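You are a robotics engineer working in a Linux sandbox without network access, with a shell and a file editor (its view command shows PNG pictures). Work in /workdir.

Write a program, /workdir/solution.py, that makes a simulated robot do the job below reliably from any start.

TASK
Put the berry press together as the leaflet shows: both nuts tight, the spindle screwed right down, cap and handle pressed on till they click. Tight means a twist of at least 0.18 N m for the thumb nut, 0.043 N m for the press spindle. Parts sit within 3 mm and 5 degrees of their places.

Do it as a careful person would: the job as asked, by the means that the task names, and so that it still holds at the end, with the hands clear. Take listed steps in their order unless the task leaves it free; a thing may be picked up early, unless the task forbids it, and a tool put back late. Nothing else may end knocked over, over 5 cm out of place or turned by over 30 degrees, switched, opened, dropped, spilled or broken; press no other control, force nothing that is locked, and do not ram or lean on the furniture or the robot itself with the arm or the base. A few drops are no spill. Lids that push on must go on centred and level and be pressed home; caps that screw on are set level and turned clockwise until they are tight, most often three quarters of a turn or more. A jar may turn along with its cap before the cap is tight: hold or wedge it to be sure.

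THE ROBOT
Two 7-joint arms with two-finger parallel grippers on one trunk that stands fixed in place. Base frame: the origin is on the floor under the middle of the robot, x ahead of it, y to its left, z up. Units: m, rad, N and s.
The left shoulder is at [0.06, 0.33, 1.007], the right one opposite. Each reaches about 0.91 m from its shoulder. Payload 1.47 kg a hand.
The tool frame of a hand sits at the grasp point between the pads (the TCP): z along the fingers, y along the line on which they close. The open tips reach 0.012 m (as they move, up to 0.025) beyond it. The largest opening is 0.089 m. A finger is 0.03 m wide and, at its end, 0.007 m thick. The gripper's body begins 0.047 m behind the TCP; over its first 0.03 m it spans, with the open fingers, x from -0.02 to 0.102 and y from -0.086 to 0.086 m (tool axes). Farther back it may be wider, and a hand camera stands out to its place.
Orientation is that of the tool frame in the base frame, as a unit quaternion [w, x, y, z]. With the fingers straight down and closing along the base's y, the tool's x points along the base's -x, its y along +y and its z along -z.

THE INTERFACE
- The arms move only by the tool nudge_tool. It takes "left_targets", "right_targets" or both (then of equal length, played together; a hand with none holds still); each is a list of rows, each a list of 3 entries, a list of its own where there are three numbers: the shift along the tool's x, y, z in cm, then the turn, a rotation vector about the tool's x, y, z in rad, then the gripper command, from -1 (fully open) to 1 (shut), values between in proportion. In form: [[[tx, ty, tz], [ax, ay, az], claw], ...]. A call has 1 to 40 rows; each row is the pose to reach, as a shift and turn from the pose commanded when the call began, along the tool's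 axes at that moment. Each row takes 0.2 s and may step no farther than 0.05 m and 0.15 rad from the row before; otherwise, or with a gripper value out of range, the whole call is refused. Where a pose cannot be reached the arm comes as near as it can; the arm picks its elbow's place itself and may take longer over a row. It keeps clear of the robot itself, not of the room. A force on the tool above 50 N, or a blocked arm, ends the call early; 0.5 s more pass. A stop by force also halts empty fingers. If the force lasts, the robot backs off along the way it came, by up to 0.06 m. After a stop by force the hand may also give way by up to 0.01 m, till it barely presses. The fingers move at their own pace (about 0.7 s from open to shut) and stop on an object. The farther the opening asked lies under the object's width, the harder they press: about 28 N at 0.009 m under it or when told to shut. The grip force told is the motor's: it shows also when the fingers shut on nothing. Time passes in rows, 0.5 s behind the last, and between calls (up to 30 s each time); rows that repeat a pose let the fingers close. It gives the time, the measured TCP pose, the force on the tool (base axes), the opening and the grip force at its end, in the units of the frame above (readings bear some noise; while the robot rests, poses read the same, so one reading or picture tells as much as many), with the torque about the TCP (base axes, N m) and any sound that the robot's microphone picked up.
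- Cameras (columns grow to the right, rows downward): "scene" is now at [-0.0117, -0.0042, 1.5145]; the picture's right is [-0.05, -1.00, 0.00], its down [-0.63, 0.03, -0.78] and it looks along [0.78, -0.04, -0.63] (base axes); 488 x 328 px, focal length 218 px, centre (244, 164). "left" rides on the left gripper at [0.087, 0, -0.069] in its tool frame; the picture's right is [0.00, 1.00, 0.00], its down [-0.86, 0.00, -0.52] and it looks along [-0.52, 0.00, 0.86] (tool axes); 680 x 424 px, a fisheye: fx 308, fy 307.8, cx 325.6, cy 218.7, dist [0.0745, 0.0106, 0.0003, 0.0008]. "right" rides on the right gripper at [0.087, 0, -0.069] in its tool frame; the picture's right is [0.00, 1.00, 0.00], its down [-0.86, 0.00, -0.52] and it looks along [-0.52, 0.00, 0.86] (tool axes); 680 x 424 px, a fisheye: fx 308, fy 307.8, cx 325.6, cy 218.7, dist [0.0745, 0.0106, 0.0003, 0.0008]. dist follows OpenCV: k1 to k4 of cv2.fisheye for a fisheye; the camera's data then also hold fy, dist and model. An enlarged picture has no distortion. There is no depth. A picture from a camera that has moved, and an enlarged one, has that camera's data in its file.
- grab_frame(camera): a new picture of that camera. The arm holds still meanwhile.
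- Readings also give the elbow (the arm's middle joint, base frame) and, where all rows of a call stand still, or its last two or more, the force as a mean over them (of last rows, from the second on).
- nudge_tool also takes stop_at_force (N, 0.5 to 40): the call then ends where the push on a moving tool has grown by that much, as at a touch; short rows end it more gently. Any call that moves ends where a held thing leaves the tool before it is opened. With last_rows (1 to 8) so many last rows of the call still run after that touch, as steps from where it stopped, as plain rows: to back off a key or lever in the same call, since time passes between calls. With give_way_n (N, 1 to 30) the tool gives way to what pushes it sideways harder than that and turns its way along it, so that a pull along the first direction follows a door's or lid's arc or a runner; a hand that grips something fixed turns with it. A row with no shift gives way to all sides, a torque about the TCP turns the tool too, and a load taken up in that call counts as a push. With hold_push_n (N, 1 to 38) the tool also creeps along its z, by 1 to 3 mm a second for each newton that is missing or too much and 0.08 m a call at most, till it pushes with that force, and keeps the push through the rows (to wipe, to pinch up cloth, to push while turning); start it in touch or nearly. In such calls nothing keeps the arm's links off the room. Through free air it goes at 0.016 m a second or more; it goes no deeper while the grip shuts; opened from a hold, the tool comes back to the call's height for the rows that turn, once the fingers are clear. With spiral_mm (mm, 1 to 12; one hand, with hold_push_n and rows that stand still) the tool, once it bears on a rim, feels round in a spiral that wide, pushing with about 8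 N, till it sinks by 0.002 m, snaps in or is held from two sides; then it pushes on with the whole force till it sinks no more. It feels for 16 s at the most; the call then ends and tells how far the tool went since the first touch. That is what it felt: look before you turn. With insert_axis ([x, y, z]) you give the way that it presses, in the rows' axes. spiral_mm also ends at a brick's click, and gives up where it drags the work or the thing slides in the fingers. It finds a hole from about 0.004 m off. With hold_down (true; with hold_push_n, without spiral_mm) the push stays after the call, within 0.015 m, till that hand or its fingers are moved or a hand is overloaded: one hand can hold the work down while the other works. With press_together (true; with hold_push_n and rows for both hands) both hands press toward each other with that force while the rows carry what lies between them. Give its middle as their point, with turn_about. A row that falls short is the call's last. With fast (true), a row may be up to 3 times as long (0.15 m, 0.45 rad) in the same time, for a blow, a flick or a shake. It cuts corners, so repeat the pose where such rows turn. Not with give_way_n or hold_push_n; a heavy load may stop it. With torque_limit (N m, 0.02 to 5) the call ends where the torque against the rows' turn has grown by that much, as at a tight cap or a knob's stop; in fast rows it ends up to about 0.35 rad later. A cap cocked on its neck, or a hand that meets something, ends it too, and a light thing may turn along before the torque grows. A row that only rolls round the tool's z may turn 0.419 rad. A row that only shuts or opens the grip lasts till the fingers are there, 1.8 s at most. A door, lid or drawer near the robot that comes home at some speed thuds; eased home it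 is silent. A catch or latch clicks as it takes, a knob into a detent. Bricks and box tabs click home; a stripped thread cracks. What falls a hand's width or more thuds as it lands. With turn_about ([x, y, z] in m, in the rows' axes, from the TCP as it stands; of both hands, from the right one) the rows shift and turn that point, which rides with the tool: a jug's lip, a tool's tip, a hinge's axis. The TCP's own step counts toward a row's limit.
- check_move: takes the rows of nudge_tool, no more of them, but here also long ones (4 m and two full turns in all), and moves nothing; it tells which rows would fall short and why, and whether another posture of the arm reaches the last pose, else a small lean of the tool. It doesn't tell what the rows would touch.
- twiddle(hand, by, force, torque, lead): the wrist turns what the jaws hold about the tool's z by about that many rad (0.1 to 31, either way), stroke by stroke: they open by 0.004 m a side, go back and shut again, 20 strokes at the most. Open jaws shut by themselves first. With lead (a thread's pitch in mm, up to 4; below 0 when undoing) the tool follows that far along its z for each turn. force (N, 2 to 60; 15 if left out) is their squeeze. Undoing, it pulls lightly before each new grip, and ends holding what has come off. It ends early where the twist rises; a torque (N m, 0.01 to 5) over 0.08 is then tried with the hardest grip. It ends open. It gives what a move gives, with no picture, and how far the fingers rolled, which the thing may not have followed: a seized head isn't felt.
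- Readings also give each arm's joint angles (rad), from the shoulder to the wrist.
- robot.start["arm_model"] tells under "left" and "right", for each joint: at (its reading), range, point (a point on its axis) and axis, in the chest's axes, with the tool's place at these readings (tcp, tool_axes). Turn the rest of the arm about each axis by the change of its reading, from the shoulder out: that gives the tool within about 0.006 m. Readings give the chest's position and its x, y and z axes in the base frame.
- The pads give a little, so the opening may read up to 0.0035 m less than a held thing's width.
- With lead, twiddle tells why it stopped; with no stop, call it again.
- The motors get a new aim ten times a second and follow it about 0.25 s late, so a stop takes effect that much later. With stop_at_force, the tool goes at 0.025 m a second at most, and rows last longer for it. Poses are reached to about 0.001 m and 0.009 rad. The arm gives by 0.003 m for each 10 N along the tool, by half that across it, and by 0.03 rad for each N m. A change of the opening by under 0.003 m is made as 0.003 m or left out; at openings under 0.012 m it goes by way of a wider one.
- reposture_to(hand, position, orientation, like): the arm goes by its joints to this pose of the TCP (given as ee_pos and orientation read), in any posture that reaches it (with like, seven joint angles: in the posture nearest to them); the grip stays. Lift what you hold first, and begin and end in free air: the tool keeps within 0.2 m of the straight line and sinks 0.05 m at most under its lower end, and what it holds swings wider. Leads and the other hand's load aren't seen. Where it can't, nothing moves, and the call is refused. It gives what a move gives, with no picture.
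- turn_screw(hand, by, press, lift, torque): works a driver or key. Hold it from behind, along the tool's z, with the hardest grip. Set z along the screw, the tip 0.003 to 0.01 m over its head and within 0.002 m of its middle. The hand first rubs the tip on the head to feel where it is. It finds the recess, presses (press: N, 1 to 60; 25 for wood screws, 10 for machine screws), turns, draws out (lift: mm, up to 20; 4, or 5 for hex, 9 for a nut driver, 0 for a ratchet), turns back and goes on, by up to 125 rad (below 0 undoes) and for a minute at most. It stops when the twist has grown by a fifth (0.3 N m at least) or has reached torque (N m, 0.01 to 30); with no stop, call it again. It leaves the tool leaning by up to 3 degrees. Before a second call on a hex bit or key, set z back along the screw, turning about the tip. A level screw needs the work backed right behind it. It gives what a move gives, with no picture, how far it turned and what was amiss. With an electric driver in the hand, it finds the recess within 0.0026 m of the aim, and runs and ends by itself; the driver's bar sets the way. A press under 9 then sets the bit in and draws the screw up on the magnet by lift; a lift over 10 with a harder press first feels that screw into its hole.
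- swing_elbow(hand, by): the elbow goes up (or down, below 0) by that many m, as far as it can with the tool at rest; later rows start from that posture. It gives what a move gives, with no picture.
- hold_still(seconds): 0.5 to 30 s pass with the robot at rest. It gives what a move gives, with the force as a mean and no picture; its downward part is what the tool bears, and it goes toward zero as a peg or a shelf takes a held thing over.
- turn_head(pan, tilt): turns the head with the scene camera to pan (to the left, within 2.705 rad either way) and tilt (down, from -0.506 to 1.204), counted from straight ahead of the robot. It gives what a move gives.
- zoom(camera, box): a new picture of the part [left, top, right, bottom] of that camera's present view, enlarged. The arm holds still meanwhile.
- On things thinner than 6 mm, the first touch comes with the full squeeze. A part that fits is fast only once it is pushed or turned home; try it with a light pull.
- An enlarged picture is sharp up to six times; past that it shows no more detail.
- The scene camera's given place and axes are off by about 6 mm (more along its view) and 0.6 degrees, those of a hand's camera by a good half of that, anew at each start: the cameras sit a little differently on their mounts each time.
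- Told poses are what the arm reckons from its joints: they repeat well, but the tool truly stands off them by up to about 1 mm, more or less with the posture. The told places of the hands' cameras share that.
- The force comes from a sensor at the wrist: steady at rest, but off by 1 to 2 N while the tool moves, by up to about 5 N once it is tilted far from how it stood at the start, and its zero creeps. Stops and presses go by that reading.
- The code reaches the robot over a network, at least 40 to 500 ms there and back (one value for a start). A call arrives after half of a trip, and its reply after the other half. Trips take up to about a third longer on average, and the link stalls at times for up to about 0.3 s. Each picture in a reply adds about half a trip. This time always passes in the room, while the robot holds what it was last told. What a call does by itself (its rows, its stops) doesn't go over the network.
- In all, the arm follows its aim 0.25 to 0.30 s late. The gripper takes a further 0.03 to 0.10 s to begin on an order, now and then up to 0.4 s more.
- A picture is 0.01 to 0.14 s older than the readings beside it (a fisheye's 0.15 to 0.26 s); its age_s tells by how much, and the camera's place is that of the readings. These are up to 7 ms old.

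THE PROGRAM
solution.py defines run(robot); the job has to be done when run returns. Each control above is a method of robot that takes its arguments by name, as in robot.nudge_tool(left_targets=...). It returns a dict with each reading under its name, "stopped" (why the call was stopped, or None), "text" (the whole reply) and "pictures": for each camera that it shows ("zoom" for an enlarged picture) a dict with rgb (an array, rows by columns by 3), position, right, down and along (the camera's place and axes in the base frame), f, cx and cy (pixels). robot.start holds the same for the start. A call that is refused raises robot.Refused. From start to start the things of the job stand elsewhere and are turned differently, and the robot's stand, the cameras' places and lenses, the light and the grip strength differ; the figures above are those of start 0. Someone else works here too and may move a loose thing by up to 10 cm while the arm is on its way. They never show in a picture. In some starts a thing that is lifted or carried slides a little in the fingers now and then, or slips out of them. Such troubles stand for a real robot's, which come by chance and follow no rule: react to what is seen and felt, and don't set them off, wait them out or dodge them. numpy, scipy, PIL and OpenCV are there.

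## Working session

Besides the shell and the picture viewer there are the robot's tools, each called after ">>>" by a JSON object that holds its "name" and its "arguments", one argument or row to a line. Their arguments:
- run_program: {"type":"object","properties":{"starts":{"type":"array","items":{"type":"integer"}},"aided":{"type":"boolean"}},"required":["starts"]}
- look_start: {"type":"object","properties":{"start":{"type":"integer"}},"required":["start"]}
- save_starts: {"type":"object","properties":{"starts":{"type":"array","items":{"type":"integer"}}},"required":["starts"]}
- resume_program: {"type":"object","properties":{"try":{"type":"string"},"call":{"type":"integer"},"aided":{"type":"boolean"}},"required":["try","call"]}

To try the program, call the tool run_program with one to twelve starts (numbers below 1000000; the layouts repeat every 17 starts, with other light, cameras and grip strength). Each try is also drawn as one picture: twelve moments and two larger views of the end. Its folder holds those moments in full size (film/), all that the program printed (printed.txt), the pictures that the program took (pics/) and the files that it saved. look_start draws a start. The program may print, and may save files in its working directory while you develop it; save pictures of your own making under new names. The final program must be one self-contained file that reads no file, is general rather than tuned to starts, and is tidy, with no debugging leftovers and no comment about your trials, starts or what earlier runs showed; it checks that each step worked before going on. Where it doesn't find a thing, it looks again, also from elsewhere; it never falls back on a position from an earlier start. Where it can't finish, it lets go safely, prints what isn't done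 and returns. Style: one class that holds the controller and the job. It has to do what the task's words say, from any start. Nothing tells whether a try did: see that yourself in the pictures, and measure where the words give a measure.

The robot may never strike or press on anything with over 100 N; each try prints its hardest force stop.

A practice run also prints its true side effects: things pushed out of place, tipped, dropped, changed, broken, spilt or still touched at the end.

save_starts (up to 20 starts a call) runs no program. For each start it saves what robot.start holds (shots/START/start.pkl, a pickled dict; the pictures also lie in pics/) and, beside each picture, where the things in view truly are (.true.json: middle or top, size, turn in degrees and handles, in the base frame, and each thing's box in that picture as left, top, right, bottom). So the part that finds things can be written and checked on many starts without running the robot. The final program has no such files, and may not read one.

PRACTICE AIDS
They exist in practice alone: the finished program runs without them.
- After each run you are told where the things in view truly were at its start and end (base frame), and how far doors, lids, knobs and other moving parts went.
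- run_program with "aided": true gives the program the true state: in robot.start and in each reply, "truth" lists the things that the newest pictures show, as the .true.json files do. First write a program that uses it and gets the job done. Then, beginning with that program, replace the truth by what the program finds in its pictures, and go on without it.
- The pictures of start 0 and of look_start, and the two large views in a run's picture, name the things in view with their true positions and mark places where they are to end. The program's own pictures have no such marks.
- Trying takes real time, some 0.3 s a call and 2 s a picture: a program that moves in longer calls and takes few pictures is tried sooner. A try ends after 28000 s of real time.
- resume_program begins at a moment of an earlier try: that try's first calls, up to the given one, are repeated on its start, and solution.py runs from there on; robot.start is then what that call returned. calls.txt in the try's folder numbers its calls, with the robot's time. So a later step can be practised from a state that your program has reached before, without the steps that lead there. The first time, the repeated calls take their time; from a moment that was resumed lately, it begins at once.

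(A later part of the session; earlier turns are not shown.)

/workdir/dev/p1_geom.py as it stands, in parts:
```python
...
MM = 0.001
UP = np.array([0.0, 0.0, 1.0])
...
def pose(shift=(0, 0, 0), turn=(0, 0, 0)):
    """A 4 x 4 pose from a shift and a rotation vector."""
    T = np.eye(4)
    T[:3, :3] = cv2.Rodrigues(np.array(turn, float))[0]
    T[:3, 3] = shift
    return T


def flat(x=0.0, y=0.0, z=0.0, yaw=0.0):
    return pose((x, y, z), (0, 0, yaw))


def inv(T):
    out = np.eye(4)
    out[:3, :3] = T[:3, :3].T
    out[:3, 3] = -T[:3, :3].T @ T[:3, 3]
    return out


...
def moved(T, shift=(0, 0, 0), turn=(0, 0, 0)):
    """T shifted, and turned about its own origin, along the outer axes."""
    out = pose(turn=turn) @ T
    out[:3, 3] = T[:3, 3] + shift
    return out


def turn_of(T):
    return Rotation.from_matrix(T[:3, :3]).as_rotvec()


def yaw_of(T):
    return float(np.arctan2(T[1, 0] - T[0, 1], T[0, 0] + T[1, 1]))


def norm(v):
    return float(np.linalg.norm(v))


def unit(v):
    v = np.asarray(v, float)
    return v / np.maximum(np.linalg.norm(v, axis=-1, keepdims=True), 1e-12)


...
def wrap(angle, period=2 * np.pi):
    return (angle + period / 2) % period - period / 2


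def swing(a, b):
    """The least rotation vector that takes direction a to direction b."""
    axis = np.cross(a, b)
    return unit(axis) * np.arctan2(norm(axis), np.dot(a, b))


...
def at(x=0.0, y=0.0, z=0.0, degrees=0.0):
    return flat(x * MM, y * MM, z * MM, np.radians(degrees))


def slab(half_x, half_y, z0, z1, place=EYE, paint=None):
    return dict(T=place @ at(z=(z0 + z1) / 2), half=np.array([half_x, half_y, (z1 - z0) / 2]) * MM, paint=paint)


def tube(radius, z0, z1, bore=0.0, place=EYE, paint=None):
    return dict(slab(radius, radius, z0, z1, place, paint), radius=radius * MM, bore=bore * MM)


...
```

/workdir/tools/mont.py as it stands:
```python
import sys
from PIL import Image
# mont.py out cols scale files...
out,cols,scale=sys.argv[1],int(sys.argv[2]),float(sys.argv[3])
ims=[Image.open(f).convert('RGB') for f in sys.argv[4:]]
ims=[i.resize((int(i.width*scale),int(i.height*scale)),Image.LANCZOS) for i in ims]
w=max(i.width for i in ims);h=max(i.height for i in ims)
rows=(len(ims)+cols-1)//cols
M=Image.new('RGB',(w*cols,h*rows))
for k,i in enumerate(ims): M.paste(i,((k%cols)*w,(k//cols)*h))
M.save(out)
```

>>> {"name": "run_program", "arguments": {
  "starts": [1,4]
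}}

```text
start 1: the program ran to its end; ended at 25 s after 15 calls; force stops 0; side effects: none; picture: runs/010_start1/film.png
truly, at the start (base frame, m): press pan middle [0.606, -0.024, 0.851], turned -82.0 degrees; spout sieve middle [0.783, -0.235, 0.76], turned 136.0 degrees; oak stave middle [0.638, 0.322, 0.793], turned -72.0 degrees; oak stave middle [0.654, 0.272, 0.793], turned -72.0 degrees; oak stave middle [0.67, 0.223, 0.793], turned -72.0 degrees; oak stave middle [0.685, 0.173, 0.793], turned -72.0 degrees; oak stave middle [0.695, 0.34, 0.793], turned -72.0 degrees; oak stave middle [0.711, 0.291, 0.793], turned -72.0 degrees; oak stave middle [0.727, 0.241, 0.793], turned -72.0 degrees; oak stave middle [0.743, 0.192, 0.793], turned -72.0 degrees; basket hoop middle [0.508, 0.205, 0.754], turned -85.0 degrees; press ram middle [0.53, 0.469, 0.791], turned -126.0 degrees; press yoke middle [0.685, -0.3, 0.753], turned -90.0 degrees; thrust cap middle [0.431, -0.325, 0.746], turned 106.0 degrees; thumb nut middle [0.521, -0.414, 0.748], turned 98.0 degrees; thumb nut middle [0.561, -0.335, 0.748], turned -101.0 degrees
truly, at the end (base frame, m): press pan middle [0.606, -0.024, 0.851], turned -82.0 degrees; spout sieve middle [0.783, -0.235, 0.76], turned 136.0 degrees; oak stave middle [0.638, 0.322, 0.793], turned -72.0 degrees; oak stave middle [0.654, 0.272, 0.793], turned -72.0 degrees; oak stave middle [0.67, 0.223, 0.793], turned -72.0 degrees; oak stave middle [0.685, 0.173, 0.793], turned -72.0 degrees; oak stave middle [0.695, 0.34, 0.793], turned -72.0 degrees; oak stave middle [0.711, 0.291, 0.793], turned -72.0 degrees; oak stave middle [0.727, 0.241, 0.793], turned -72.0 degrees; oak stave middle [0.743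, 0.192, 0.793], turned -72.0 degrees; basket hoop middle [0.508, 0.205, 0.754], turned -85.0 degrees; press ram middle [0.53, 0.469, 0.791], turned -126.0 degrees; press yoke middle [0.685, -0.3, 0.753], turned -90.0 degrees; thrust cap middle [0.431, -0.325, 0.746], turned 106.0 degrees; thumb nut middle [0.521, -0.414, 0.748], turned 98.0 degrees; thumb nut middle [0.561, -0.335, 0.748], turned -101.0 degrees
1 left go [0.42 0.47 1.1 ] 0.0 [0. 0.] err [-0.2  0.2  0. ] [-0.002 -0.002  0.002] q [-0.194 -0.311 -0.147  1.972 -0.044  1.475 -0.328] F [-0.1, 0.0, -0.3] op 0.0888 t 5.4 dt 3.9 []
2 right go [ 0.42 -0.47  1.1 ] 0.0 [0. 0.] err [-0.4 -0.3  0.2] [0.    0.002 0.002] q [ 0.468 -0.41  -0.66   1.963 -0.248  1.513 -0.138] F [0.3, -0.2, 0.2] op 0.0888 t 10.8 dt 4.3 []
5 left go [0.66 0.46 1.09] 0.0 [0.25 0.  ] err [ 0.4 -1.1 -0.4] [ 0.0005  0.0013 -0.004 ] q [-0.145  0.283 -0.106  1.407  0.096  1.213 -0.271] F [-0.1, 0.3, 0.1] op 0.0888 t 14.2 dt 1.8 []
311.9 339.0 352.4
7 left go [0.66 0.14 1.09] 0.0 [0.25 0.  ] err [ 0.3 -0.1 -0.6] [ 0.0025  0.0013 -0.0037] q [ 0.279  0.351  0.073  1.309 -0.115  1.25   0.365] F [-0.1, 0.2, 0.3] op 0.0888 t 16.8 dt 1.8 []
311.9 339.0 352.4
9 left go [0.42 0.47 1.1 ] 0.0 [0. 0.] err [-2.3 -0.6  0.1] [ 0.002 -0.002  0.004] q [-0.059 -0.328 -0.253  1.979 -0.082  1.478 -0.288] F [-0.1, -0.1, -0.2] op 0.0888 t 19.7 dt 2.0 []
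10 right go [ 0.66 -0.46  1.09] 0.0 [0.25 0.  ] err [ 0.2 -1.1 -0.5] [ 0.0005  0.0033 -0.004 ] q [ 0.353  0.365 -0.757  1.393  0.349  1.255 -0.41 ] F [0.2, 0.2, 0.1] op 0.0888 t 21.7 dt 1.4 []
311.9 339.0 352.4
12 right go [ 0.66 -0.14  1.09] 0.0 [0.25 0.  ] err [0.1 0.1 0.7] [-0.0017  0.0013 -0.0022] q [ 0.836  0.419 -0.681  1.302  0.209  1.262  0.192] F [-0.1, -0.2, 0.2] op 0.0888 t 24.4 dt 1.9 []
311.9 339.0 352.4
{'stopped': None, 'text': 'right hand would fall short: row 2, 3 (row 2: the arm is stretched; short by 0.207 m and 0.698 rad; another posture of the arm reaches the last pose)', 'right hand would fall short': 'row 2, 3 (row 2: the arm is stretched; short by 0.207 m and 0.698 rad; another posture of the arm reaches the last pose)', 'pictures': {}}
{'stopped': None, 'text': 'every row is in reach', 'every row is in reach': '', 'pictures': {}}

start 4: the program ran to its end; ended at 25 s after 15 calls; force stops 0; side effects: none; picture: runs/010_start4/film.png
truly, at the start (base frame, m): press pan middle [0.58, 0.037, 0.851], turned -2.0 degrees; spout sieve middle [0.8, -0.37, 0.76], turned 168.0 degrees; oak stave middle [0.634, 0.417, 0.793], turned -75.0 degrees; oak stave middle [0.648, 0.367, 0.793], turned -75.0 degrees; oak stave middle [0.661, 0.316, 0.793], turned -75.0 degrees; oak stave middle [0.675, 0.266, 0.793], turned -75.0 degrees; oak stave middle [0.692, 0.432, 0.793], turned -75.0 degrees; oak stave middle [0.706, 0.382, 0.793], turned -75.0 degrees; oak stave middle [0.719, 0.332, 0.793], turned -75.0 degrees; oak stave middle [0.733, 0.282, 0.793], turned -75.0 degrees; basket hoop middle [0.496, 0.296, 0.754], turned 74.0 degrees; press ram middle [0.505, 0.482, 0.791], turned 15.0 degrees; press yoke middle [0.878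, -0.299, 0.753], turned -12.0 degrees; thrust cap middle [0.446, -0.181, 0.746], turned -73.0 degrees; thumb nut middle [0.741, -0.211, 0.748], turned 126.0 degrees; thumb nut middle [0.655, -0.279, 0.748], turned 172.0 degrees
truly, at the end (base frame, m): press pan middle [0.58, 0.037, 0.851], turned -2.0 degrees; spout sieve middle [0.8, -0.37, 0.76], turned 168.0 degrees; oak stave middle [0.634, 0.417, 0.793], turned -75.0 degrees; oak stave middle [0.648, 0.367, 0.793], turned -75.0 degrees; oak stave middle [0.661, 0.316, 0.793], turned -75.0 degrees; oak stave middle [0.675, 0.266, 0.793], turned -75.0 degrees; oak stave middle [0.692, 0.432, 0.793], turned -75.0 degrees; oak stave middle [0.706, 0.382, 0.793], turned -75.0 degrees; oak stave middle [0.719, 0.332, 0.793], turned -75.0 degrees; oak stave middle [0.733, 0.282, 0.793], turned -75.0 degrees; basket hoop middle [0.496, 0.296, 0.754], turned 74.0 degrees; press ram middle [0.505, 0.482, 0.791], turned 15.0 degrees; press yoke middle [0.878, -0.299, 0.753], turned -12.0 degrees; thrust cap middle [0.446, -0.181, 0.746], turned -73.0 degrees; thumb nut middle [0.741, -0.211, 0.748], turned 126.0 degrees; thumb nut middle [0.655, -0.279, 0.748], turned 172.0 degrees
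1 left go [0.42 0.47 1.1 ] 0.0 [0. 0.] err [ 0.1 -0.3  0.6] [-0.004 -0.002 -0.004] q [-0.367 -0.305 -0.005  1.97   0.002  1.477 -0.374] F [-0.1, 0.1, 0.0] op 0.0889 t 5.4 dt 3.9 []
2 right go [ 0.42 -0.47  1.1 ] 0.0 [0. 0.] err [ 0.3  0.  -0.1] [-0.002 -0.002  0.002] q [ 0.171 -0.346 -0.438  1.97  -0.147  1.485 -0.234] F [-0.2, 0.6, -0.3] op 0.0889 t 10.9 dt 4.6 []
5 left go [0.66 0.46 1.09] 0.0 [0.25 0.  ] err [ 0.3  0.6 -1.1] [-0.0002 -0.0007  0.002 ] q [-0.281  0.281  0.058  1.412  0.042  1.204 -0.237] F [-0.2, -0.2, 0.2] op 0.0889 t 14.4 dt 1.8 []
311.9 339.0 352.4
7 left go [0.66 0.14 1.09] 0.0 [0.25 0.  ] err [-0.6 -0.2 -1.2] [-0.0002 -0.0007  0.002 ] q [ 0.122  0.358  0.281  1.314 -0.199  1.253  0.417] F [-0.2, -0.2, 0.1] op 0.0889 t 17.1 dt 1.9 []
311.9 339.0 352.4
9 left go [0.42 0.47 1.1 ] 0.0 [0. 0.] err [0.3 0.8 2.5] [0.002 0.006 0.004] q [-0.258 -0.3   -0.093  1.957 -0.031  1.489 -0.34 ] F [0.0, -0.1, -0.2] op 0.0889 t 20.2 dt 2.1 []
10 right go [ 0.66 -0.46  1.09] 0.0 [0.25 0.  ] err [ 0.4 -0.2 -0.8] [ 0.0045  0.0013 -0.0035] q [ 0.133  0.309 -0.459  1.401  0.222  1.229 -0.339] F [-0.1, 0.3, 0.2] op 0.0889 t 22.3 dt 1.5 []
311.9 339.0 352.4
12 right go [ 0.66 -0.14  1.09] 0.0 [0.25 0.  ] err [-1.3 -0.2  0.3] [0.0015 0.0013 0.0042] q [ 0.581  0.358 -0.323  1.318  0.045  1.243  0.278] F [-0.3, 0.2, 0.0] op 0.0889 t 25.0 dt 1.8 []
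311.9 339.0 352.4
{'stopped': None, 'text': 'right hand would fall short: row 2, 3 (row 2: the arm is stretched; short by 0.206 m and 0.698 rad; another posture of the arm reaches the last pose)', 'right hand would fall short': 'row 2, 3 (row 2: the arm is stretched; short by 0.206 m and 0.698 rad; another posture of the arm reaches the last pose)', 'pictures': {}}
{'stopped': None, 'text': 'every row is in reach', 'every row is in reach': '', 'pictures': {}}
```

```bash
cd /workdir; ls runs/010_start1/pics; python3 tools/mont.py v/a.png 4 0.72 $(ls runs/010_start1/pics/*zoom.png | tail -4) $(ls runs/010_start4/pics/*zoom.png | tail -4); python3 tools/mont.py v/b.png 2 1.5 $(ls runs/010_start1/pics/*zoom.png | head -1) $(ls runs/010_start4/pics/*zoom.png | head -1)
```

```text
000_left.json
000_left.png
000_right.json
000_right.png
000_scene.json
000_scene.png
006_zoom.json
006_zoom.png
008_zoom.json
008_zoom.png
011_zoom.json
011_zoom.png
014_zoom.json
014_zoom.png
017_zoom.json
017_zoom.png
```

View /workdir/v/a.png

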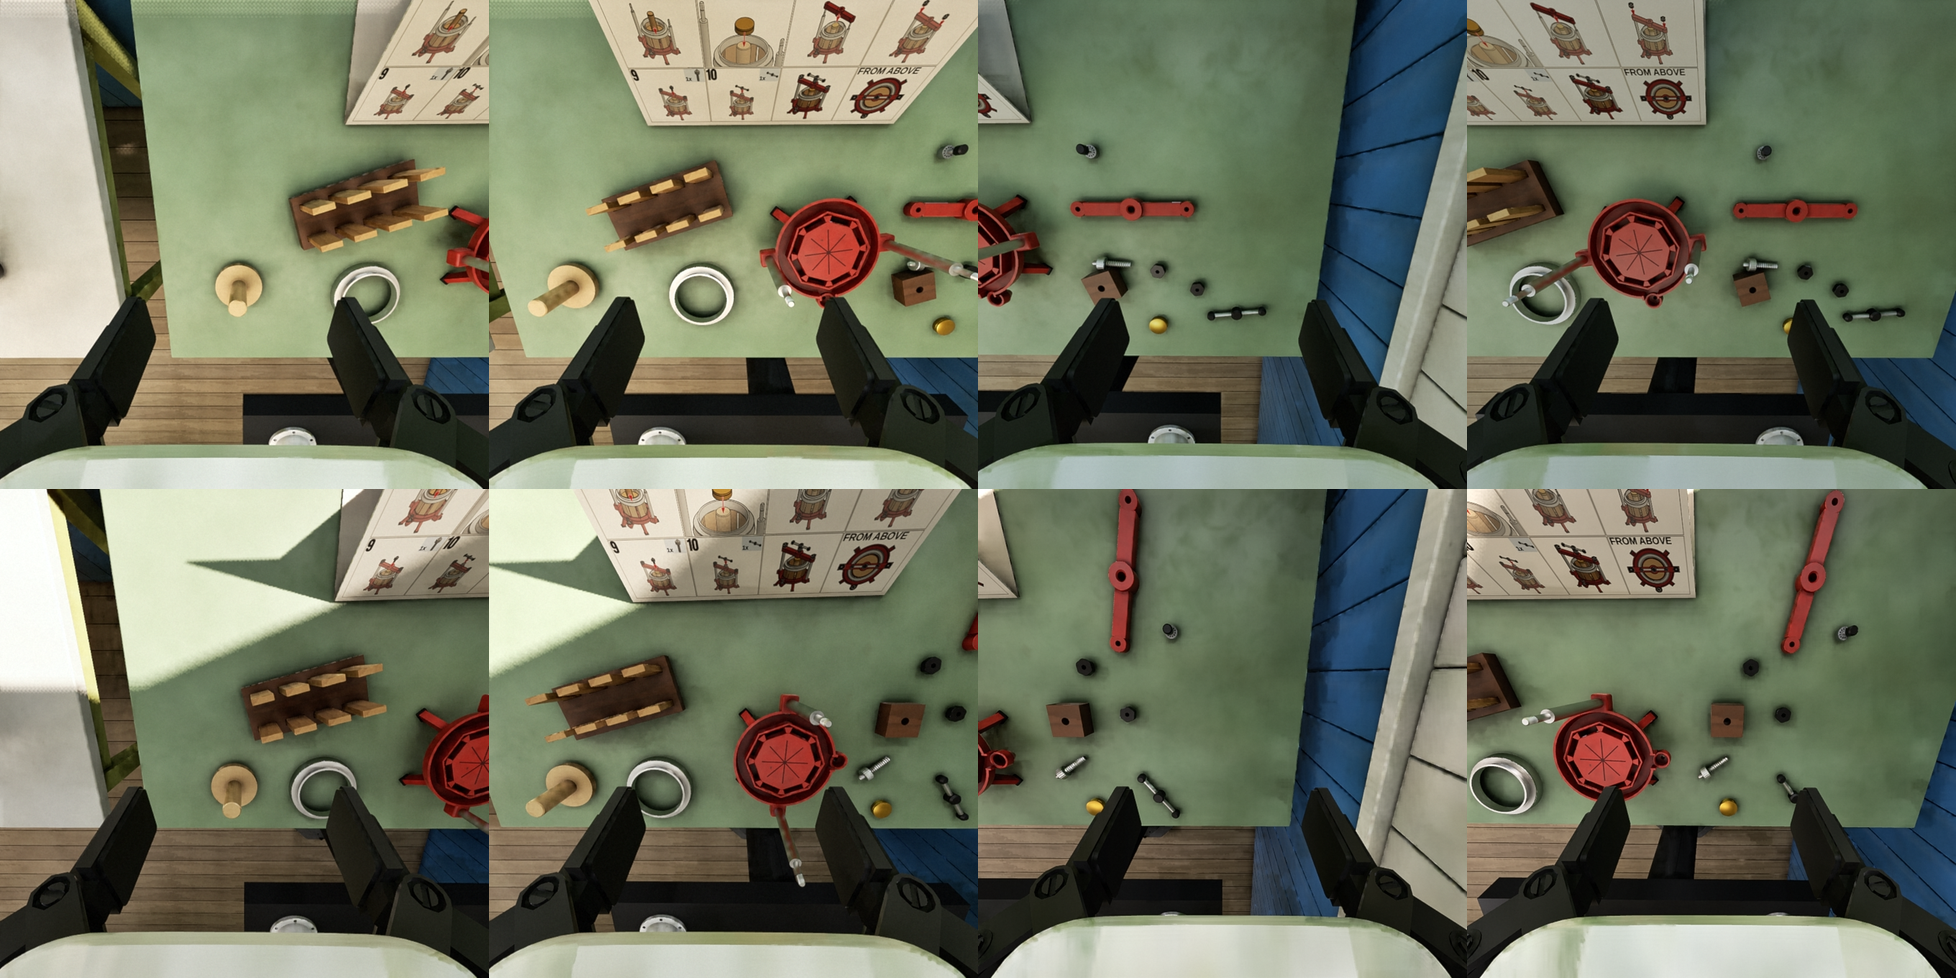

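View /workdir/v/b.png

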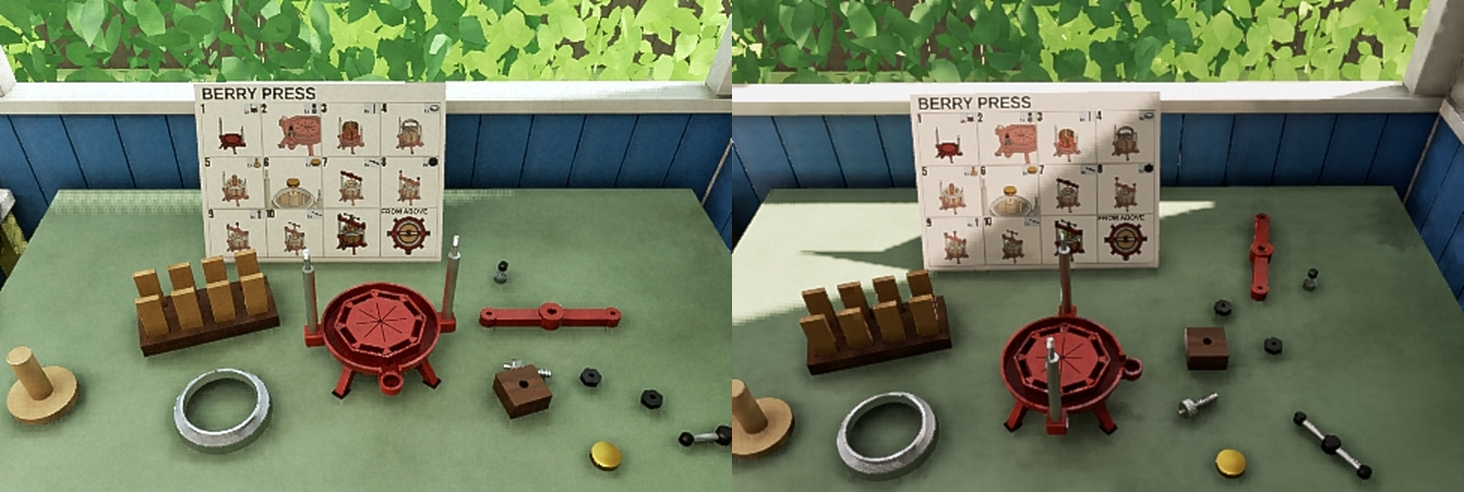

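```bash
cd /workdir; cat > dev/p4_hand.py <<'E'


# ---------------------------------------------------------------- the hand and the arm

SHOULDERS = dict(left=np.array([0.06, 0.33, 1.007]), right=np.array([0.06, -0.33, 1.007]))
UPPER_ARM, FOREARM, WRIST_BACK, WRIST_ASIDE = 0.2977, 0.3512, 0.2467, 0.076
WIDEST = 0.0888
DOWN = pose(turn=(np.pi, 0, 0))
MOUNT = pose((0.0866, 0, -0.0692), (0, -0.5436, 0)) @ flat(yaw=np.pi / 2)


def upright(position, yaw, lean=(0, 0)):
    """A tool pose with the fingers down; they lean toward the level vector lean, by its length."""
    return moved(flat(*position, yaw) @ DOWN, turn=(lean[1], -lean[0], 0))


def bearing(hand, point):
    return np.arctan2(point[1] - SHOULDERS[hand][1], point[0] - SHOULDERS[hand][0])


def coordinates(hand, T, roll=0.0):
    """Position, yaw and lean of a tool pose; the yaw is counted as the wrist would get there."""
    turn = swing(-UP, T[:3, 2])
    yaw = yaw_of(pose(turn=-turn) @ T @ DOWN)
    middle = bearing(hand, T[:3, 3]) + roll
    return np.array([*T[:3, 3], middle + wrap(yaw - middle), -turn[1], turn[0]])


def fingertip(opening):
    """How far the fingers reach beyond the TCP."""
    return np.interp(opening, [0, 0.022, 0.045, 0.067, 0.089], [0.0245, 0.025, 0.0237, 0.0196, 0.0122])


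def finger_solids(opening):
    gap, tip = opening / 2 / MM, fingertip(opening) / MM
    sections = [(gap, gap + 7.2, tip - 18, tip), (gap, gap + 12, tip - 40, tip - 18),
                (gap + 2, gap + 18, tip - 52, tip - 36), (gap + 8, gap + 32, -52, tip - 50), (0, gap + 43, -80, -47)]
    return [slab(15, (outer - inner) / 2, z0, z1, at(0, side * (inner + outer) / 2))
            for inner, outer, z0, z1 in sections for side in (1, -1)] + [slab(21, 52, -77, -47)]


HAND_BODY = [slab(36, 54, -150, -72), slab(12, 17, -125, -75, at(-42)), slab(25, 25, -105, -50, at(87)),
             slab(25, 15, -135, -90, at(55)), tube(56, -300, -150)]


def wrist_point(hand, T):
    flange = T[:3, 3] - WRIST_BACK * T[:3, 2]
    inward = SHOULDERS[hand] - flange
    return flange + WRIST_ASIDE * unit(inward - T[:3, 2] * (inward @ T[:3, 2]))


def stretch(hand, T):
    """The distance from shoulder to wrist as a share of the arm's length."""
    return norm(wrist_point(hand, T) - SHOULDERS[hand]) / (UPPER_ARM + FOREARM)


def forearm_solid(hand, T):
    """The forearm in the base frame, for an elbow that is about halfway up."""
    wrist = wrist_point(hand, T)
    length = min(norm(wrist - SHOULDERS[hand]), UPPER_ARM + FOREARM)
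    way = unit(SHOULDERS[hand] - wrist)
    bend = np.arccos(np.clip((length ** 2 + FOREARM ** 2 - UPPER_ARM ** 2) / (2 * length * FOREARM), -1, 1))
    return tube(55, -60, FOREARM / MM, 0, pose(wrist, swing(UP, unit(way + 0.5 * np.tan(bend) * unit(UP - way * way[2])))))
E
cat > dev/p5_robot.py <<'E'


class BerryPress:
    """Drives both arms and puts the berry press together."""

    def __init__(self, robot):
        self.robot = robot
        self.reading = dict(robot.start)
        self.aim = {hand: self.tool(hand) for hand in SHOULDERS}
        self.gap = {hand: WIDEST for hand in SHOULDERS}
        self.mount = {hand: MOUNT for hand in SHOULDERS}

    # ------------------------------------------------------------ moving

    def call(self, control, **arguments):
        reply = getattr(self.robot, control)(**arguments)
        self.reading.update(reply)
        return reply

    def tool(self, hand):
        w, x, y, z = self.reading[hand + "_orientation"]
        return pose(self.reading[hand + "_ee_pos"], Rotation.from_quat([x, y, z, w]).as_rotvec())

    def opening(self, hand):
        return self.reading[hand + "_opening"]

    def route(self, hand, ways, step, turn_step=0.14):
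        """The tool's poses on straight lines from its aim through the given poses."""
        roll = self.reading[hand + "_joint angles"][6] * (1 if hand == "left" else -1)
        here, poses = coordinates(hand, self.aim[hand], roll), []
        for way in ways:
            there = coordinates(hand, way)
            change = there - here
            count = int(max(norm(change[:3]) / step, (abs(change[3]) + norm(change[4:])) / turn_step)) + 1
            poses += [upright(c[:3], c[3], c[4:]) for c in np.linspace(here, there, count + 1)[1:]] + [way]
            here = there
        return poses

    def rows(self, hand, poses):
        claw = float(np.clip(1 - 2 * self.gap[hand] / WIDEST, -1, 1))
        steps = [inv(self.aim[hand]) @ T for T in poses]
        return {hand + "_targets": [[(step[:3, 3] * 100).tolist(), turn_of(step).tolist(), claw] for step in steps]}

    def move(self, hand, ways, step=0.045, **options):
        """Moves through the poses; gives False where the move was stopped."""
        poses = self.route(hand, ways, step)
        for first in range(0, len(poses), 40):
            part = poses[first:first + 40]
            reply = self.call("nudge_tool", **self.rows(hand, part), **options)
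            self.aim[hand] = part[-1]
            error = inv(part[-1]) @ self.tool(hand)
            if reply["stopped"] or norm(error[:3, 3]) > 2 * MM or norm(turn_of(error)) > 0.015:
                self.aim[hand] = self.tool(hand)
            if reply["stopped"]:
                return False
        return True

    # ------------------------------------------------------------ looking

    def picture(self, camera, box):
        shot = self.call("zoom", camera=camera, box=[int(round(edge)) for edge in box])["pictures"]["zoom"]
        axes = Rotation.from_matrix(np.array([shot["right"], shot["down"], shot["along"]]).T)
        view = dict(camera=camera, rgb=np.asarray(shot["rgb"]), f=shot["f"], T=pose(shot["position"], axes.as_rotvec()),
                    centre=np.array([shot["cx"], shot["cy"]]) - 0.5)
        view["soft"] = cv2.GaussianBlur(view["rgb"].astype(np.float32), (0, 0), 0.8)
        if camera in SHOULDERS:
            view["tool"], view["opening"] = view["T"] @ inv(MOUNT), self.opening(camera)
            view["tool"][:3, 3] = self.reading[camera + "_ee_pos"]
            view["T"] = view["tool"] @ self.mount[camera]
        return view

    def park(self, hand):
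        self.move(hand, [upright(SHOULDERS[hand] * [1, 1.4, 1] + [0.36, 0, 0.09], 0.0)])

    def survey(self):
        self.call("turn_head", pan=0.0, tilt=0.85)
        for hand in SHOULDERS:
            self.park(hand)
        self.picture("scene", (154, 40, 334, 161))
        for hand, side in ("left", 1), ("right", -1):
            for y in 0.12, 0.42:
                self.move(hand, [upright((0.56, side * y, 1.09), 0.0, (0.45, 0))])
                self.picture(hand, (121, 0, 531, 290))
            self.park(hand)
E
cat > dev/harness.py <<'E'


# ======== development harness
import json, pickle, time, traceback, base64, zlib
np.set_printoptions(precision=4, suppress=True, linewidth=200)
LOG = open('log.txt', 'a')
def log(*a):
    print(*a, file=LOG, flush=True)
def show(T):
    return '[%.1f %.1f %.1f yaw %.1f tilt %.1f]' % (*(T[:3, 3] * 1000), np.degrees(yaw_of(T)), np.degrees(np.arccos(np.clip(T[2, 2], -1, 1))))
def rel(T):
    return '[%.2f %.2f %.2f | %.2f %.2f %.2f]' % (*(T[:3, 3] * 1000), *np.degrees(turn_of(T)))
COUNT = dict(calls=0, zooms=0)
_call, _picture = BerryPress.call, BerryPress.picture
def call(self, control, **k):
    t = time.time(); r = _call(self, control, **k); COUNT['calls'] += 1
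    if control == 'check_move':
        log('  #%d check' % COUNT['calls'], r['text'][:200])
    elif control != 'zoom':
        hs = [h for h in SHOULDERS if h + '_targets' in k or k.get('hand') == h]
        for h in hs or ['right']:
            log('  #%d t=%.0f %s %s n=%d %s pos %s F %s M %s op %.1f q %s%s' % (COUNT['calls'], r.get('t', -1), control, h, len(k.get(h + '_targets', [])), {a: b for a, b in k.items() if 'targets' not in a and a != 'hand'} or '',
                np.round(np.array(r[h + '_ee_pos']) * 1000, 1).tolist(), r[h + '_ft_force'], r[h + '_torque'], r[h + '_opening'] * 1000, np.round(r[h + '_joint angles'], 1).tolist(), ' STOP ' + r['stopped'] if r['stopped'] else ''))
        extra = {a: b for a, b in r.items() if not a.startswith(('left_', 'right_', 'chest', 'head')) and a not in ('t', 'text', 'stopped', 'pictures', 'truth')}
        if extra: log('     extra', extra)
    return r
def picture(self, camera, box):
    v = _picture(self, camera, box); v['id'] = COUNT['zooms']; COUNT['zooms'] += 1
    with open('views.pkl', 'ab') as f: pickle.dump({k: x for k, x in v.items() if k in ('camera', 'f', 'T', 'centre', 'tool', 'opening', 'id')}, f)
    log('  #%d picture %d %s f=%.0f' % (COUNT['calls'], v['id'], camera, v['f']))
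    return v
BerryPress.call, BerryPress.picture = call, picture
E
cat > dev/e7.py <<'E'
def run(robot):
    BerryPress(robot).survey()
E
cat dev/p1_geom.py dev/p2_parts.py dev/p4_hand.py dev/p5_robot.py dev/harness.py dev/e7.py > solution.py; cd /tmp; python3 -c "
import sys; sys.path.insert(0,'/workdir'); import solution as s, numpy as np
print(s.MOUNT); print(s.coordinates('left',s.upright((.5,.1,1),2.0,(.3,-.2)))); print(s.upright((.5,.1,1),0.0,(.3,0)))"
```

```text
[[ 0.     -0.8559 -0.5172  0.0866]
 [ 1.      0.      0.      0.    ]
 [ 0.     -0.5172  0.8559 -0.0692]
 [ 0.      0.      0.      1.    ]]
[ 0.5  0.1  1.   2.   0.3 -0.2]
[[ 0.9553 -0.      0.2955  0.5   ]
 [ 0.     -1.     -0.      0.1   ]
 [ 0.2955  0.     -0.9553  1.    ]
 [ 0.      0.      0.      1.    ]]
```

>>> {"name": "run_program", "arguments": {
  "starts": [34,24,26,33,22,25,28,31]
}}

```text
start 34: the program ran to its end; ended at 33 s after 14 calls; force stops 0; side effects: none; picture: runs/011_start34/film.png
truly, at the start (base frame, m): press pan middle [0.664, 0.081, 0.851], turned -89.0 degrees; spout sieve middle [0.461, 0.048, 0.76], turned -172.0 degrees; oak stave middle [0.665, 0.437, 0.793], turned -84.0 degrees; oak stave middle [0.671, 0.386, 0.793], turned -84.0 degrees; oak stave middle [0.677, 0.334, 0.793], turned -84.0 degrees; oak stave middle [0.682, 0.282, 0.793], turned -84.0 degrees; oak stave middle [0.725, 0.444, 0.793], turned -84.0 degrees; oak stave middle [0.731, 0.392, 0.793], turned -84.0 degrees; oak stave middle [0.736, 0.341, 0.793], turned -84.0 degrees; oak stave middle [0.742, 0.289, 0.793], turned -84.0 degrees; basket hoop middle [0.527, 0.323, 0.754], turned 83.0 degrees; press ram middle [0.58, 0.571, 0.791], turned 131.0 degrees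; press yoke middle [0.785, -0.21, 0.753], turned 178.0 degrees; thrust cap middle [0.534, -0.166, 0.746], turned -107.0 degrees; thumb nut middle [0.617, -0.248, 0.748], turned -50.0 degrees; thumb nut middle [0.8, -0.286, 0.748], turned 149.0 degrees
truly, at the end (base frame, m): press pan middle [0.664, 0.081, 0.851], turned -89.0 degrees; spout sieve middle [0.461, 0.048, 0.76], turned -172.0 degrees; oak stave middle [0.665, 0.437, 0.793], turned -84.0 degrees; oak stave middle [0.671, 0.386, 0.793], turned -84.0 degrees; oak stave middle [0.677, 0.334, 0.793], turned -84.0 degrees; oak stave middle [0.682, 0.282, 0.793], turned -84.0 degrees; oak stave middle [0.725, 0.444, 0.793], turned -84.0 degrees; oak stave middle [0.731, 0.392, 0.793], turned -84.0 degrees; oak stave middle [0.736, 0.341, 0.793], turned -84.0 degrees; oak stave middle [0.742, 0.289, 0.793], turned -84.0 degrees; basket hoop middle [0.527, 0.323, 0.754], turned 83.0 degrees; press ram middle [0.58, 0.571, 0.791], turned 131.0 degrees; press yoke middle [0.785, -0.21, 0.753], turned 178.0 degrees; thrust cap middle [0.534, -0.166, 0.746], turned -107.0 degrees; thumb nut middle [0.617, -0.248, 0.748], turned -50.0 degrees; thumb nut middle [0.8, -0.286, 0.748], turned 149.0 degrees

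start 24: the program ran to its end; ended at 26 s after 14 calls; force stops 0; side effects: none; picture: runs/011_start24/film.png
truly, at the start (base frame, m): press pan middle [0.56, -0.051, 0.851], turned -85.0 degrees; spout sieve middle [0.405, -0.101, 0.76], turned -54.0 degrees; oak stave middle [0.6, 0.28, 0.793], turned -88.0 degrees; oak stave middle [0.602, 0.228, 0.793], turned -88.0 degrees; oak stave middle [0.604, 0.176, 0.793], turned -88.0 degrees; oak stave middle [0.606, 0.124, 0.793], turned -88.0 degrees; oak stave middle [0.66, 0.282, 0.793], turned -88.0 degrees; oak stave middle [0.662, 0.231, 0.793], turned -88.0 degrees; oak stave middle [0.664, 0.179, 0.793], turned -88.0 degrees; oak stave middle [0.666, 0.127, 0.793], turned -88.0 degrees; basket hoop middle [0.452, 0.274, 0.754], turned 20.0 degrees; press ram middle [0.637, 0.412, 0.791], turned -105.0 degrees; press yoke middle [0.733, -0.383, 0.753], turned -3.0 degrees; thrust cap middle [0.396, -0.319, 0.746], turned 172.0 degrees; thumb nut middle [0.452, -0.248, 0.748], turned -139.0 degrees; thumb nut middle [0.515, -0.351, 0.748], turned 41.0 degrees
truly, at the end (base frame, m): press pan middle [0.56, -0.051, 0.851], turned -85.0 degrees; spout sieve middle [0.405, -0.101, 0.76], turned -54.0 degrees; oak stave middle [0.6, 0.28, 0.793], turned -88.0 degrees; oak stave middle [0.602, 0.228, 0.793], turned -88.0 degrees; oak stave middle [0.604, 0.176, 0.793], turned -88.0 degrees; oak stave middle [0.606, 0.124, 0.793], turned -88.0 degrees; oak stave middle [0.66, 0.282, 0.793], turned -88.0 degrees; oak stave middle [0.662, 0.231, 0.793], turned -88.0 degrees; oak stave middle [0.664, 0.179, 0.793], turned -88.0 degrees; oak stave middle [0.666, 0.127, 0.793],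 turned -88.0 degrees; basket hoop middle [0.452, 0.274, 0.754], turned 20.0 degrees; press ram middle [0.637, 0.412, 0.791], turned -105.0 degrees; press yoke middle [0.733, -0.383, 0.753], turned -3.0 degrees; thrust cap middle [0.396, -0.319, 0.746], turned 172.0 degrees; thumb nut middle [0.452, -0.248, 0.748], turned -139.0 degrees; thumb nut middle [0.515, -0.351, 0.748], turned 41.0 degrees

start 26: the program ran to its end; ended at 26 s after 14 calls; force stops 0; side effects: none; picture: runs/011_start26/film.png
truly, at the start (base frame, m): press pan middle [0.584, 0.063, 0.851], turned 176.0 degrees; spout sieve middle [0.759, -0.178, 0.76], turned 159.0 degrees; oak stave middle [0.611, 0.425, 0.793], turned -97.0 degrees; oak stave middle [0.605, 0.374, 0.793], turned -97.0 degrees; oak stave middle [0.598, 0.322, 0.793], turned -97.0 degrees; oak stave middle [0.591, 0.27, 0.793], turned -97.0 degrees; oak stave middle [0.671, 0.417, 0.793], turned -97.0 degrees; oak stave middle [0.664, 0.366, 0.793], turned -97.0 degrees; oak stave middle [0.658, 0.314, 0.793], turned -97.0 degrees; oak stave middle [0.651, 0.263, 0.793], turned -97.0 degrees; basket hoop middle [0.47, 0.319, 0.754], turned 2.0 degrees; press ram middle [0.456, 0.497, 0.791], turned -43.0 degrees; press yoke middle [0.684, -0.226, 0.753], turned -97.0 degrees; thrust cap middle [0.406, -0.153, 0.746], turned -144.0 degrees; thumb nut middle [0.573, -0.248, 0.748], turned -102.0 degrees; thumb nut middle [0.67, -0.406, 0.748], turned 131.0 degrees
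truly, at the end (base frame, m): press pan middle [0.584, 0.063, 0.851], turned 176.0 degrees; spout sieve middle [0.759, -0.178, 0.76], turned 159.0 degrees; oak stave middle [0.611, 0.425, 0.793], turned -97.0 degrees; oak stave middle [0.605, 0.374, 0.793], turned -97.0 degrees; oak stave middle [0.598, 0.322, 0.793], turned -97.0 degrees; oak stave middle [0.591, 0.27, 0.793], turned -97.0 degrees; oak stave middle [0.671, 0.417, 0.793], turned -97.0 degrees; oak stave middle [0.664, 0.366, 0.793], turned -97.0 degrees; oak stave middle [0.658, 0.314, 0.793], turned -97.0 degrees; oak stave middle [0.651, 0.263, 0.793], turned -97.0 degrees; basket hoop middle [0.47, 0.319, 0.754], turned 2.0 degrees; press ram middle [0.456, 0.497, 0.791], turned -43.0 degrees; press yoke middle [0.684, -0.226, 0.753], turned -97.0 degrees; thrust cap middle [0.406, -0.153, 0.746], turned -144.0 degrees; thumb nut middle [0.573, -0.248, 0.748], turned -102.0 degrees; thumb nut middle [0.67, -0.406, 0.748], turned 131.0 degrees

start 33: the program ran to its end; ended at 31 s after 14 calls; force stops 0; side effects: none; picture: runs/011_start33/film.png
truly, at the start (base frame, m): press pan middle [0.591, -0.028, 0.851], turned -84.0 degrees; spout sieve middle [0.751, -0.154, 0.76], turned -46.0 degrees; oak stave middle [0.628, 0.314, 0.793], turned -96.0 degrees; oak stave middle [0.622, 0.262, 0.793], turned -96.0 degrees; oak stave middle [0.617, 0.21, 0.793], turned -96.0 degrees; oak stave middle [0.611, 0.159, 0.793], turned -96.0 degrees; oak stave middle [0.688, 0.307, 0.793], turned -96.0 degrees; oak stave middle [0.682, 0.256, 0.793], turned -96.0 degrees; oak stave middle [0.677, 0.204, 0.793], turned -96.0 degrees; oak stave middle [0.671, 0.152,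 0.793], turned -96.0 degrees; basket hoop middle [0.476, 0.228, 0.754], turned -148.0 degrees; press ram middle [0.456, 0.421, 0.791], turned 153.0 degrees; press yoke middle [0.693, -0.291, 0.753], turned -87.0 degrees; thrust cap middle [0.419, -0.232, 0.746], turned -144.0 degrees; thumb nut middle [0.589, -0.352, 0.748], turned 4.0 degrees; thumb nut middle [0.454, -0.392, 0.748], turned -31.0 degrees
truly, at the end (base frame, m): press pan middle [0.591, -0.028, 0.851], turned -84.0 degrees; spout sieve middle [0.751, -0.154, 0.76], turned -46.0 degrees; oak stave middle [0.628, 0.314, 0.793], turned -96.0 degrees; oak stave middle [0.622, 0.262, 0.793], turned -96.0 degrees; oak stave middle [0.617, 0.21, 0.793], turned -96.0 degrees; oak stave middle [0.611, 0.159, 0.793], turned -96.0 degrees; oak stave middle [0.688, 0.307, 0.793], turned -96.0 degrees; oak stave middle [0.682, 0.256, 0.793], turned -96.0 degrees; oak stave middle [0.677, 0.204, 0.793], turned -96.0 degrees; oak stave middle [0.671, 0.152, 0.793], turned -96.0 degrees; basket hoop middle [0.476, 0.228, 0.754], turned -148.0 degrees; press ram middle [0.456, 0.421, 0.791], turned 153.0 degrees; press yoke middle [0.693, -0.291, 0.753], turned -87.0 degrees; thrust cap middle [0.419, -0.232, 0.746], turned -144.0 degrees; thumb nut middle [0.589, -0.352, 0.748], turned 4.0 degrees; thumb nut middle [0.454, -0.392, 0.748], turned -31.0 degrees

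start 22: the program ran to its end; ended at 25 s after 14 calls; force stops 0; side effects: none; picture: runs/011_start22/film.png
truly, at the start (base frame, m): press pan middle [0.653, -0.037, 0.851], turned -80.0 degrees; spout sieve middle [0.81, -0.369, 0.76], turned 79.0 degrees; oak stave middle [0.674, 0.337, 0.793], turned -68.0 degrees; oak stave middle [0.693, 0.288, 0.793], turned -68.0 degrees; oak stave middle [0.713, 0.24, 0.793], turned -68.0 degrees; oak stave middle [0.732, 0.192, 0.793], turned -68.0 degrees; oak stave middle [0.73, 0.359, 0.793], turned -68.0 degrees; oak stave middle [0.749, 0.311, 0.793], turned -68.0 degrees; oak stave middle [0.768, 0.263, 0.793], turned -68.0 degrees; oak stave middle [0.788, 0.214, 0.793], turned -68.0 degrees; basket hoop middle [0.541, 0.234, 0.754], turned 89.0 degrees; press ram middle [0.531, 0.428, 0.791], turned 113.0 degrees; press yoke middle [0.747, -0.337, 0.753], turned -93.0 degrees; thrust cap middle [0.546, -0.336, 0.746], turned -148.0 degrees; thumb nut middle [0.671, -0.332, 0.748], turned 170.0 degrees; thumb nut middle [0.683, -0.427, 0.748], turned 90.0 degrees
truly, at the end (base frame, m): press pan middle [0.653, -0.037, 0.851], turned -80.0 degrees; spout sieve middle [0.81, -0.369, 0.76], turned 79.0 degrees; oak stave middle [0.674, 0.337, 0.793], turned -68.0 degrees; oak stave middle [0.693, 0.288, 0.793], turned -68.0 degrees; oak stave middle [0.713, 0.24, 0.793], turned -68.0 degrees; oak stave middle [0.732, 0.192, 0.793], turned -68.0 degrees; oak stave middle [0.73, 0.359, 0.793], turned -68.0 degrees; oak stave middle [0.749, 0.311, 0.793], turned -68.0 degrees; oak stave middle [0.768, 0.263, 0.793], turned -68.0 degrees; oak stave middle [0.788, 0.214, 0.793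], turned -68.0 degrees; basket hoop middle [0.541, 0.234, 0.754], turned 89.0 degrees; press ram middle [0.531, 0.428, 0.791], turned 113.0 degrees; press yoke middle [0.747, -0.337, 0.753], turned -93.0 degrees; thrust cap middle [0.546, -0.336, 0.746], turned -148.0 degrees; thumb nut middle [0.671, -0.332, 0.748], turned 170.0 degrees; thumb nut middle [0.683, -0.427, 0.748], turned 90.0 degrees

start 25: the program ran to its end; ended at 26 s after 14 calls; force stops 0; side effects: none; picture: runs/011_start25/film.png
truly, at the start (base frame, m): press pan middle [0.535, -0.068, 0.851], turned -90.0 degrees; spout sieve middle [0.683, -0.007, 0.76], turned -4.0 degrees; oak stave middle [0.638, 0.285, 0.793], turned -91.0 degrees; oak stave middle [0.636, 0.233, 0.793], turned -91.0 degrees; oak stave middle [0.635, 0.181, 0.793], turned -91.0 degrees; oak stave middle [0.634, 0.129, 0.793], turned -91.0 degrees; oak stave middle [0.698, 0.284, 0.793], turned -91.0 degrees; oak stave middle [0.696, 0.232, 0.793], turned -91.0 degrees; oak stave middle [0.695, 0.18, 0.793], turned -91.0 degrees; oak stave middle [0.694, 0.128, 0.793], turned -91.0 degrees; basket hoop middle [0.471, 0.15, 0.754], turned -85.0 degrees; press ram middle [0.476, 0.389, 0.791], turned -162.0 degrees; press yoke middle [0.742, -0.454, 0.753], turned 96.0 degrees; thrust cap middle [0.49, -0.291, 0.746], turned 41.0 degrees; thumb nut middle [0.58, -0.342, 0.748], turned 131.0 degrees; thumb nut middle [0.591, -0.464, 0.748], turned -13.0 degrees
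truly, at the end (base frame, m): press pan middle [0.535, -0.068, 0.851], turned -90.0 degrees; spout sieve middle [0.683, -0.007, 0.76], turned -4.0 degrees; oak stave middle [0.638, 0.285, 0.793], turned -91.0 degrees; oak stave middle [0.636, 0.233, 0.793], turned -91.0 degrees; oak stave middle [0.635, 0.181, 0.793], turned -91.0 degrees; oak stave middle [0.634, 0.129, 0.793], turned -91.0 degrees; oak stave middle [0.698, 0.284, 0.793], turned -91.0 degrees; oak stave middle [0.696, 0.232, 0.793], turned -91.0 degrees; oak stave middle [0.695, 0.18, 0.793], turned -91.0 degrees; oak stave middle [0.694, 0.128, 0.793], turned -91.0 degrees; basket hoop middle [0.471, 0.15, 0.754], turned -85.0 degrees; press ram middle [0.476, 0.389, 0.791], turned -162.0 degrees; press yoke middle [0.742, -0.454, 0.753], turned 96.0 degrees; thrust cap middle [0.49, -0.291, 0.746], turned 41.0 degrees; thumb nut middle [0.58, -0.342, 0.748], turned 131.0 degrees; thumb nut middle [0.591, -0.464, 0.748], turned -13.0 degrees

start 28: the program ran to its end; ended at 28 s after 14 calls; force stops 0; side effects: none; picture: runs/011_start28/film.png
truly, at the start (base frame, m): press pan middle [0.621, 0.03, 0.851], turned -90.0 degrees; spout sieve middle [0.782, -0.052, 0.76], turned 69.0 degrees; oak stave middle [0.682, 0.363, 0.793], turned -92.0 degrees; oak stave middle [0.68, 0.311, 0.793], turned -92.0 degrees; oak stave middle [0.678, 0.259, 0.793], turned -92.0 degrees; oak stave middle [0.676, 0.207, 0.793], turned -92.0 degrees; oak stave middle [0.742, 0.361, 0.793], turned -92.0 degrees; oak stave middle [0.74, 0.309, 0.793], turned -92.0 degrees; oak stave middle [0.738, 0.257, 0.793], turned -92.0 degrees; oak stave middle [0.736, 0.205, 0.793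], turned -92.0 degrees; basket hoop middle [0.539, 0.261, 0.754], turned -107.0 degrees; press ram middle [0.62, 0.51, 0.791], turned -82.0 degrees; press yoke middle [0.488, -0.227, 0.753], turned 74.0 degrees; thrust cap middle [0.621, -0.245, 0.746], turned -20.0 degrees; thumb nut middle [0.868, -0.245, 0.748], turned 4.0 degrees; thumb nut middle [0.75, -0.261, 0.748], turned 132.0 degrees
truly, at the end (base frame, m): press pan middle [0.621, 0.03, 0.851], turned -90.0 degrees; spout sieve middle [0.782, -0.052, 0.76], turned 69.0 degrees; oak stave middle [0.682, 0.363, 0.793], turned -92.0 degrees; oak stave middle [0.68, 0.311, 0.793], turned -92.0 degrees; oak stave middle [0.678, 0.259, 0.793], turned -92.0 degrees; oak stave middle [0.676, 0.207, 0.793], turned -92.0 degrees; oak stave middle [0.742, 0.361, 0.793], turned -92.0 degrees; oak stave middle [0.74, 0.309, 0.793], turned -92.0 degrees; oak stave middle [0.738, 0.257, 0.793], turned -92.0 degrees; oak stave middle [0.736, 0.205, 0.793], turned -92.0 degrees; basket hoop middle [0.539, 0.261, 0.754], turned -107.0 degrees; press ram middle [0.62, 0.51, 0.791], turned -82.0 degrees; press yoke middle [0.488, -0.227, 0.753], turned 74.0 degrees; thrust cap middle [0.621, -0.245, 0.746], turned -20.0 degrees; thumb nut middle [0.868, -0.245, 0.748], turned 4.0 degrees; thumb nut middle [0.75, -0.261, 0.748], turned 132.0 degrees

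start 31: the program ran to its end; ended at 30 s after 14 calls; force stops 0; side effects: none; picture: runs/011_start31/film.png
truly, at the start (base frame, m): press pan middle [0.615, 0.042, 0.851], turned 6.0 degrees; spout sieve middle [0.505, -0.102, 0.76], turned -161.0 degrees; oak stave middle [0.713, 0.371, 0.793], turned -95.0 degrees; oak stave middle [0.708, 0.319, 0.793], turned -95.0 degrees; oak stave middle [0.704, 0.267, 0.793], turned -95.0 degrees; oak stave middle [0.699, 0.215, 0.793], turned -95.0 degrees; oak stave middle [0.772, 0.366, 0.793], turned -95.0 degrees; oak stave middle [0.768, 0.314, 0.793], turned -95.0 degrees; oak stave middle [0.764, 0.262, 0.793], turned -95.0 degrees; oak stave middle [0.759, 0.21, 0.793], turned -95.0 degrees; basket hoop middle [0.548, 0.34, 0.754], turned -124.0 degrees; press ram middle [0.762, 0.503, 0.791], turned 178.0 degrees; press yoke middle [0.914, -0.234, 0.753], turned -7.0 degrees; thrust cap middle [0.546, -0.199, 0.746], turned 99.0 degrees; thumb nut middle [0.797, -0.151, 0.748], turned -83.0 degrees; thumb nut middle [0.627, -0.253, 0.748], turned -25.0 degrees
truly, at the end (base frame, m): press pan middle [0.615, 0.042, 0.851], turned 6.0 degrees; spout sieve middle [0.505, -0.102, 0.76], turned -161.0 degrees; oak stave middle [0.713, 0.371, 0.793], turned -95.0 degrees; oak stave middle [0.708, 0.319, 0.793], turned -95.0 degrees; oak stave middle [0.704, 0.267, 0.793], turned -95.0 degrees; oak stave middle [0.699, 0.215, 0.793], turned -95.0 degrees; oak stave middle [0.772, 0.366, 0.793], turned -95.0 degrees; oak stave middle [0.768, 0.314, 0.793], turned -95.0 degrees; oak stave middle [0.764, 0.262, 0.793], turned -95.0 degrees; oak stave middle [0.759, 0.21, 0.793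], turned -95.0 degrees; basket hoop middle [0.548, 0.34, 0.754], turned -124.0 degrees; press ram middle [0.762, 0.503, 0.791], turned 178.0 degrees; press yoke middle [0.914, -0.234, 0.753], turned -7.0 degrees; thrust cap middle [0.546, -0.199, 0.746], turned 99.0 degrees; thumb nut middle [0.797, -0.151, 0.748], turned -83.0 degrees; thumb nut middle [0.627, -0.253, 0.748], turned -25.0 degrees
```

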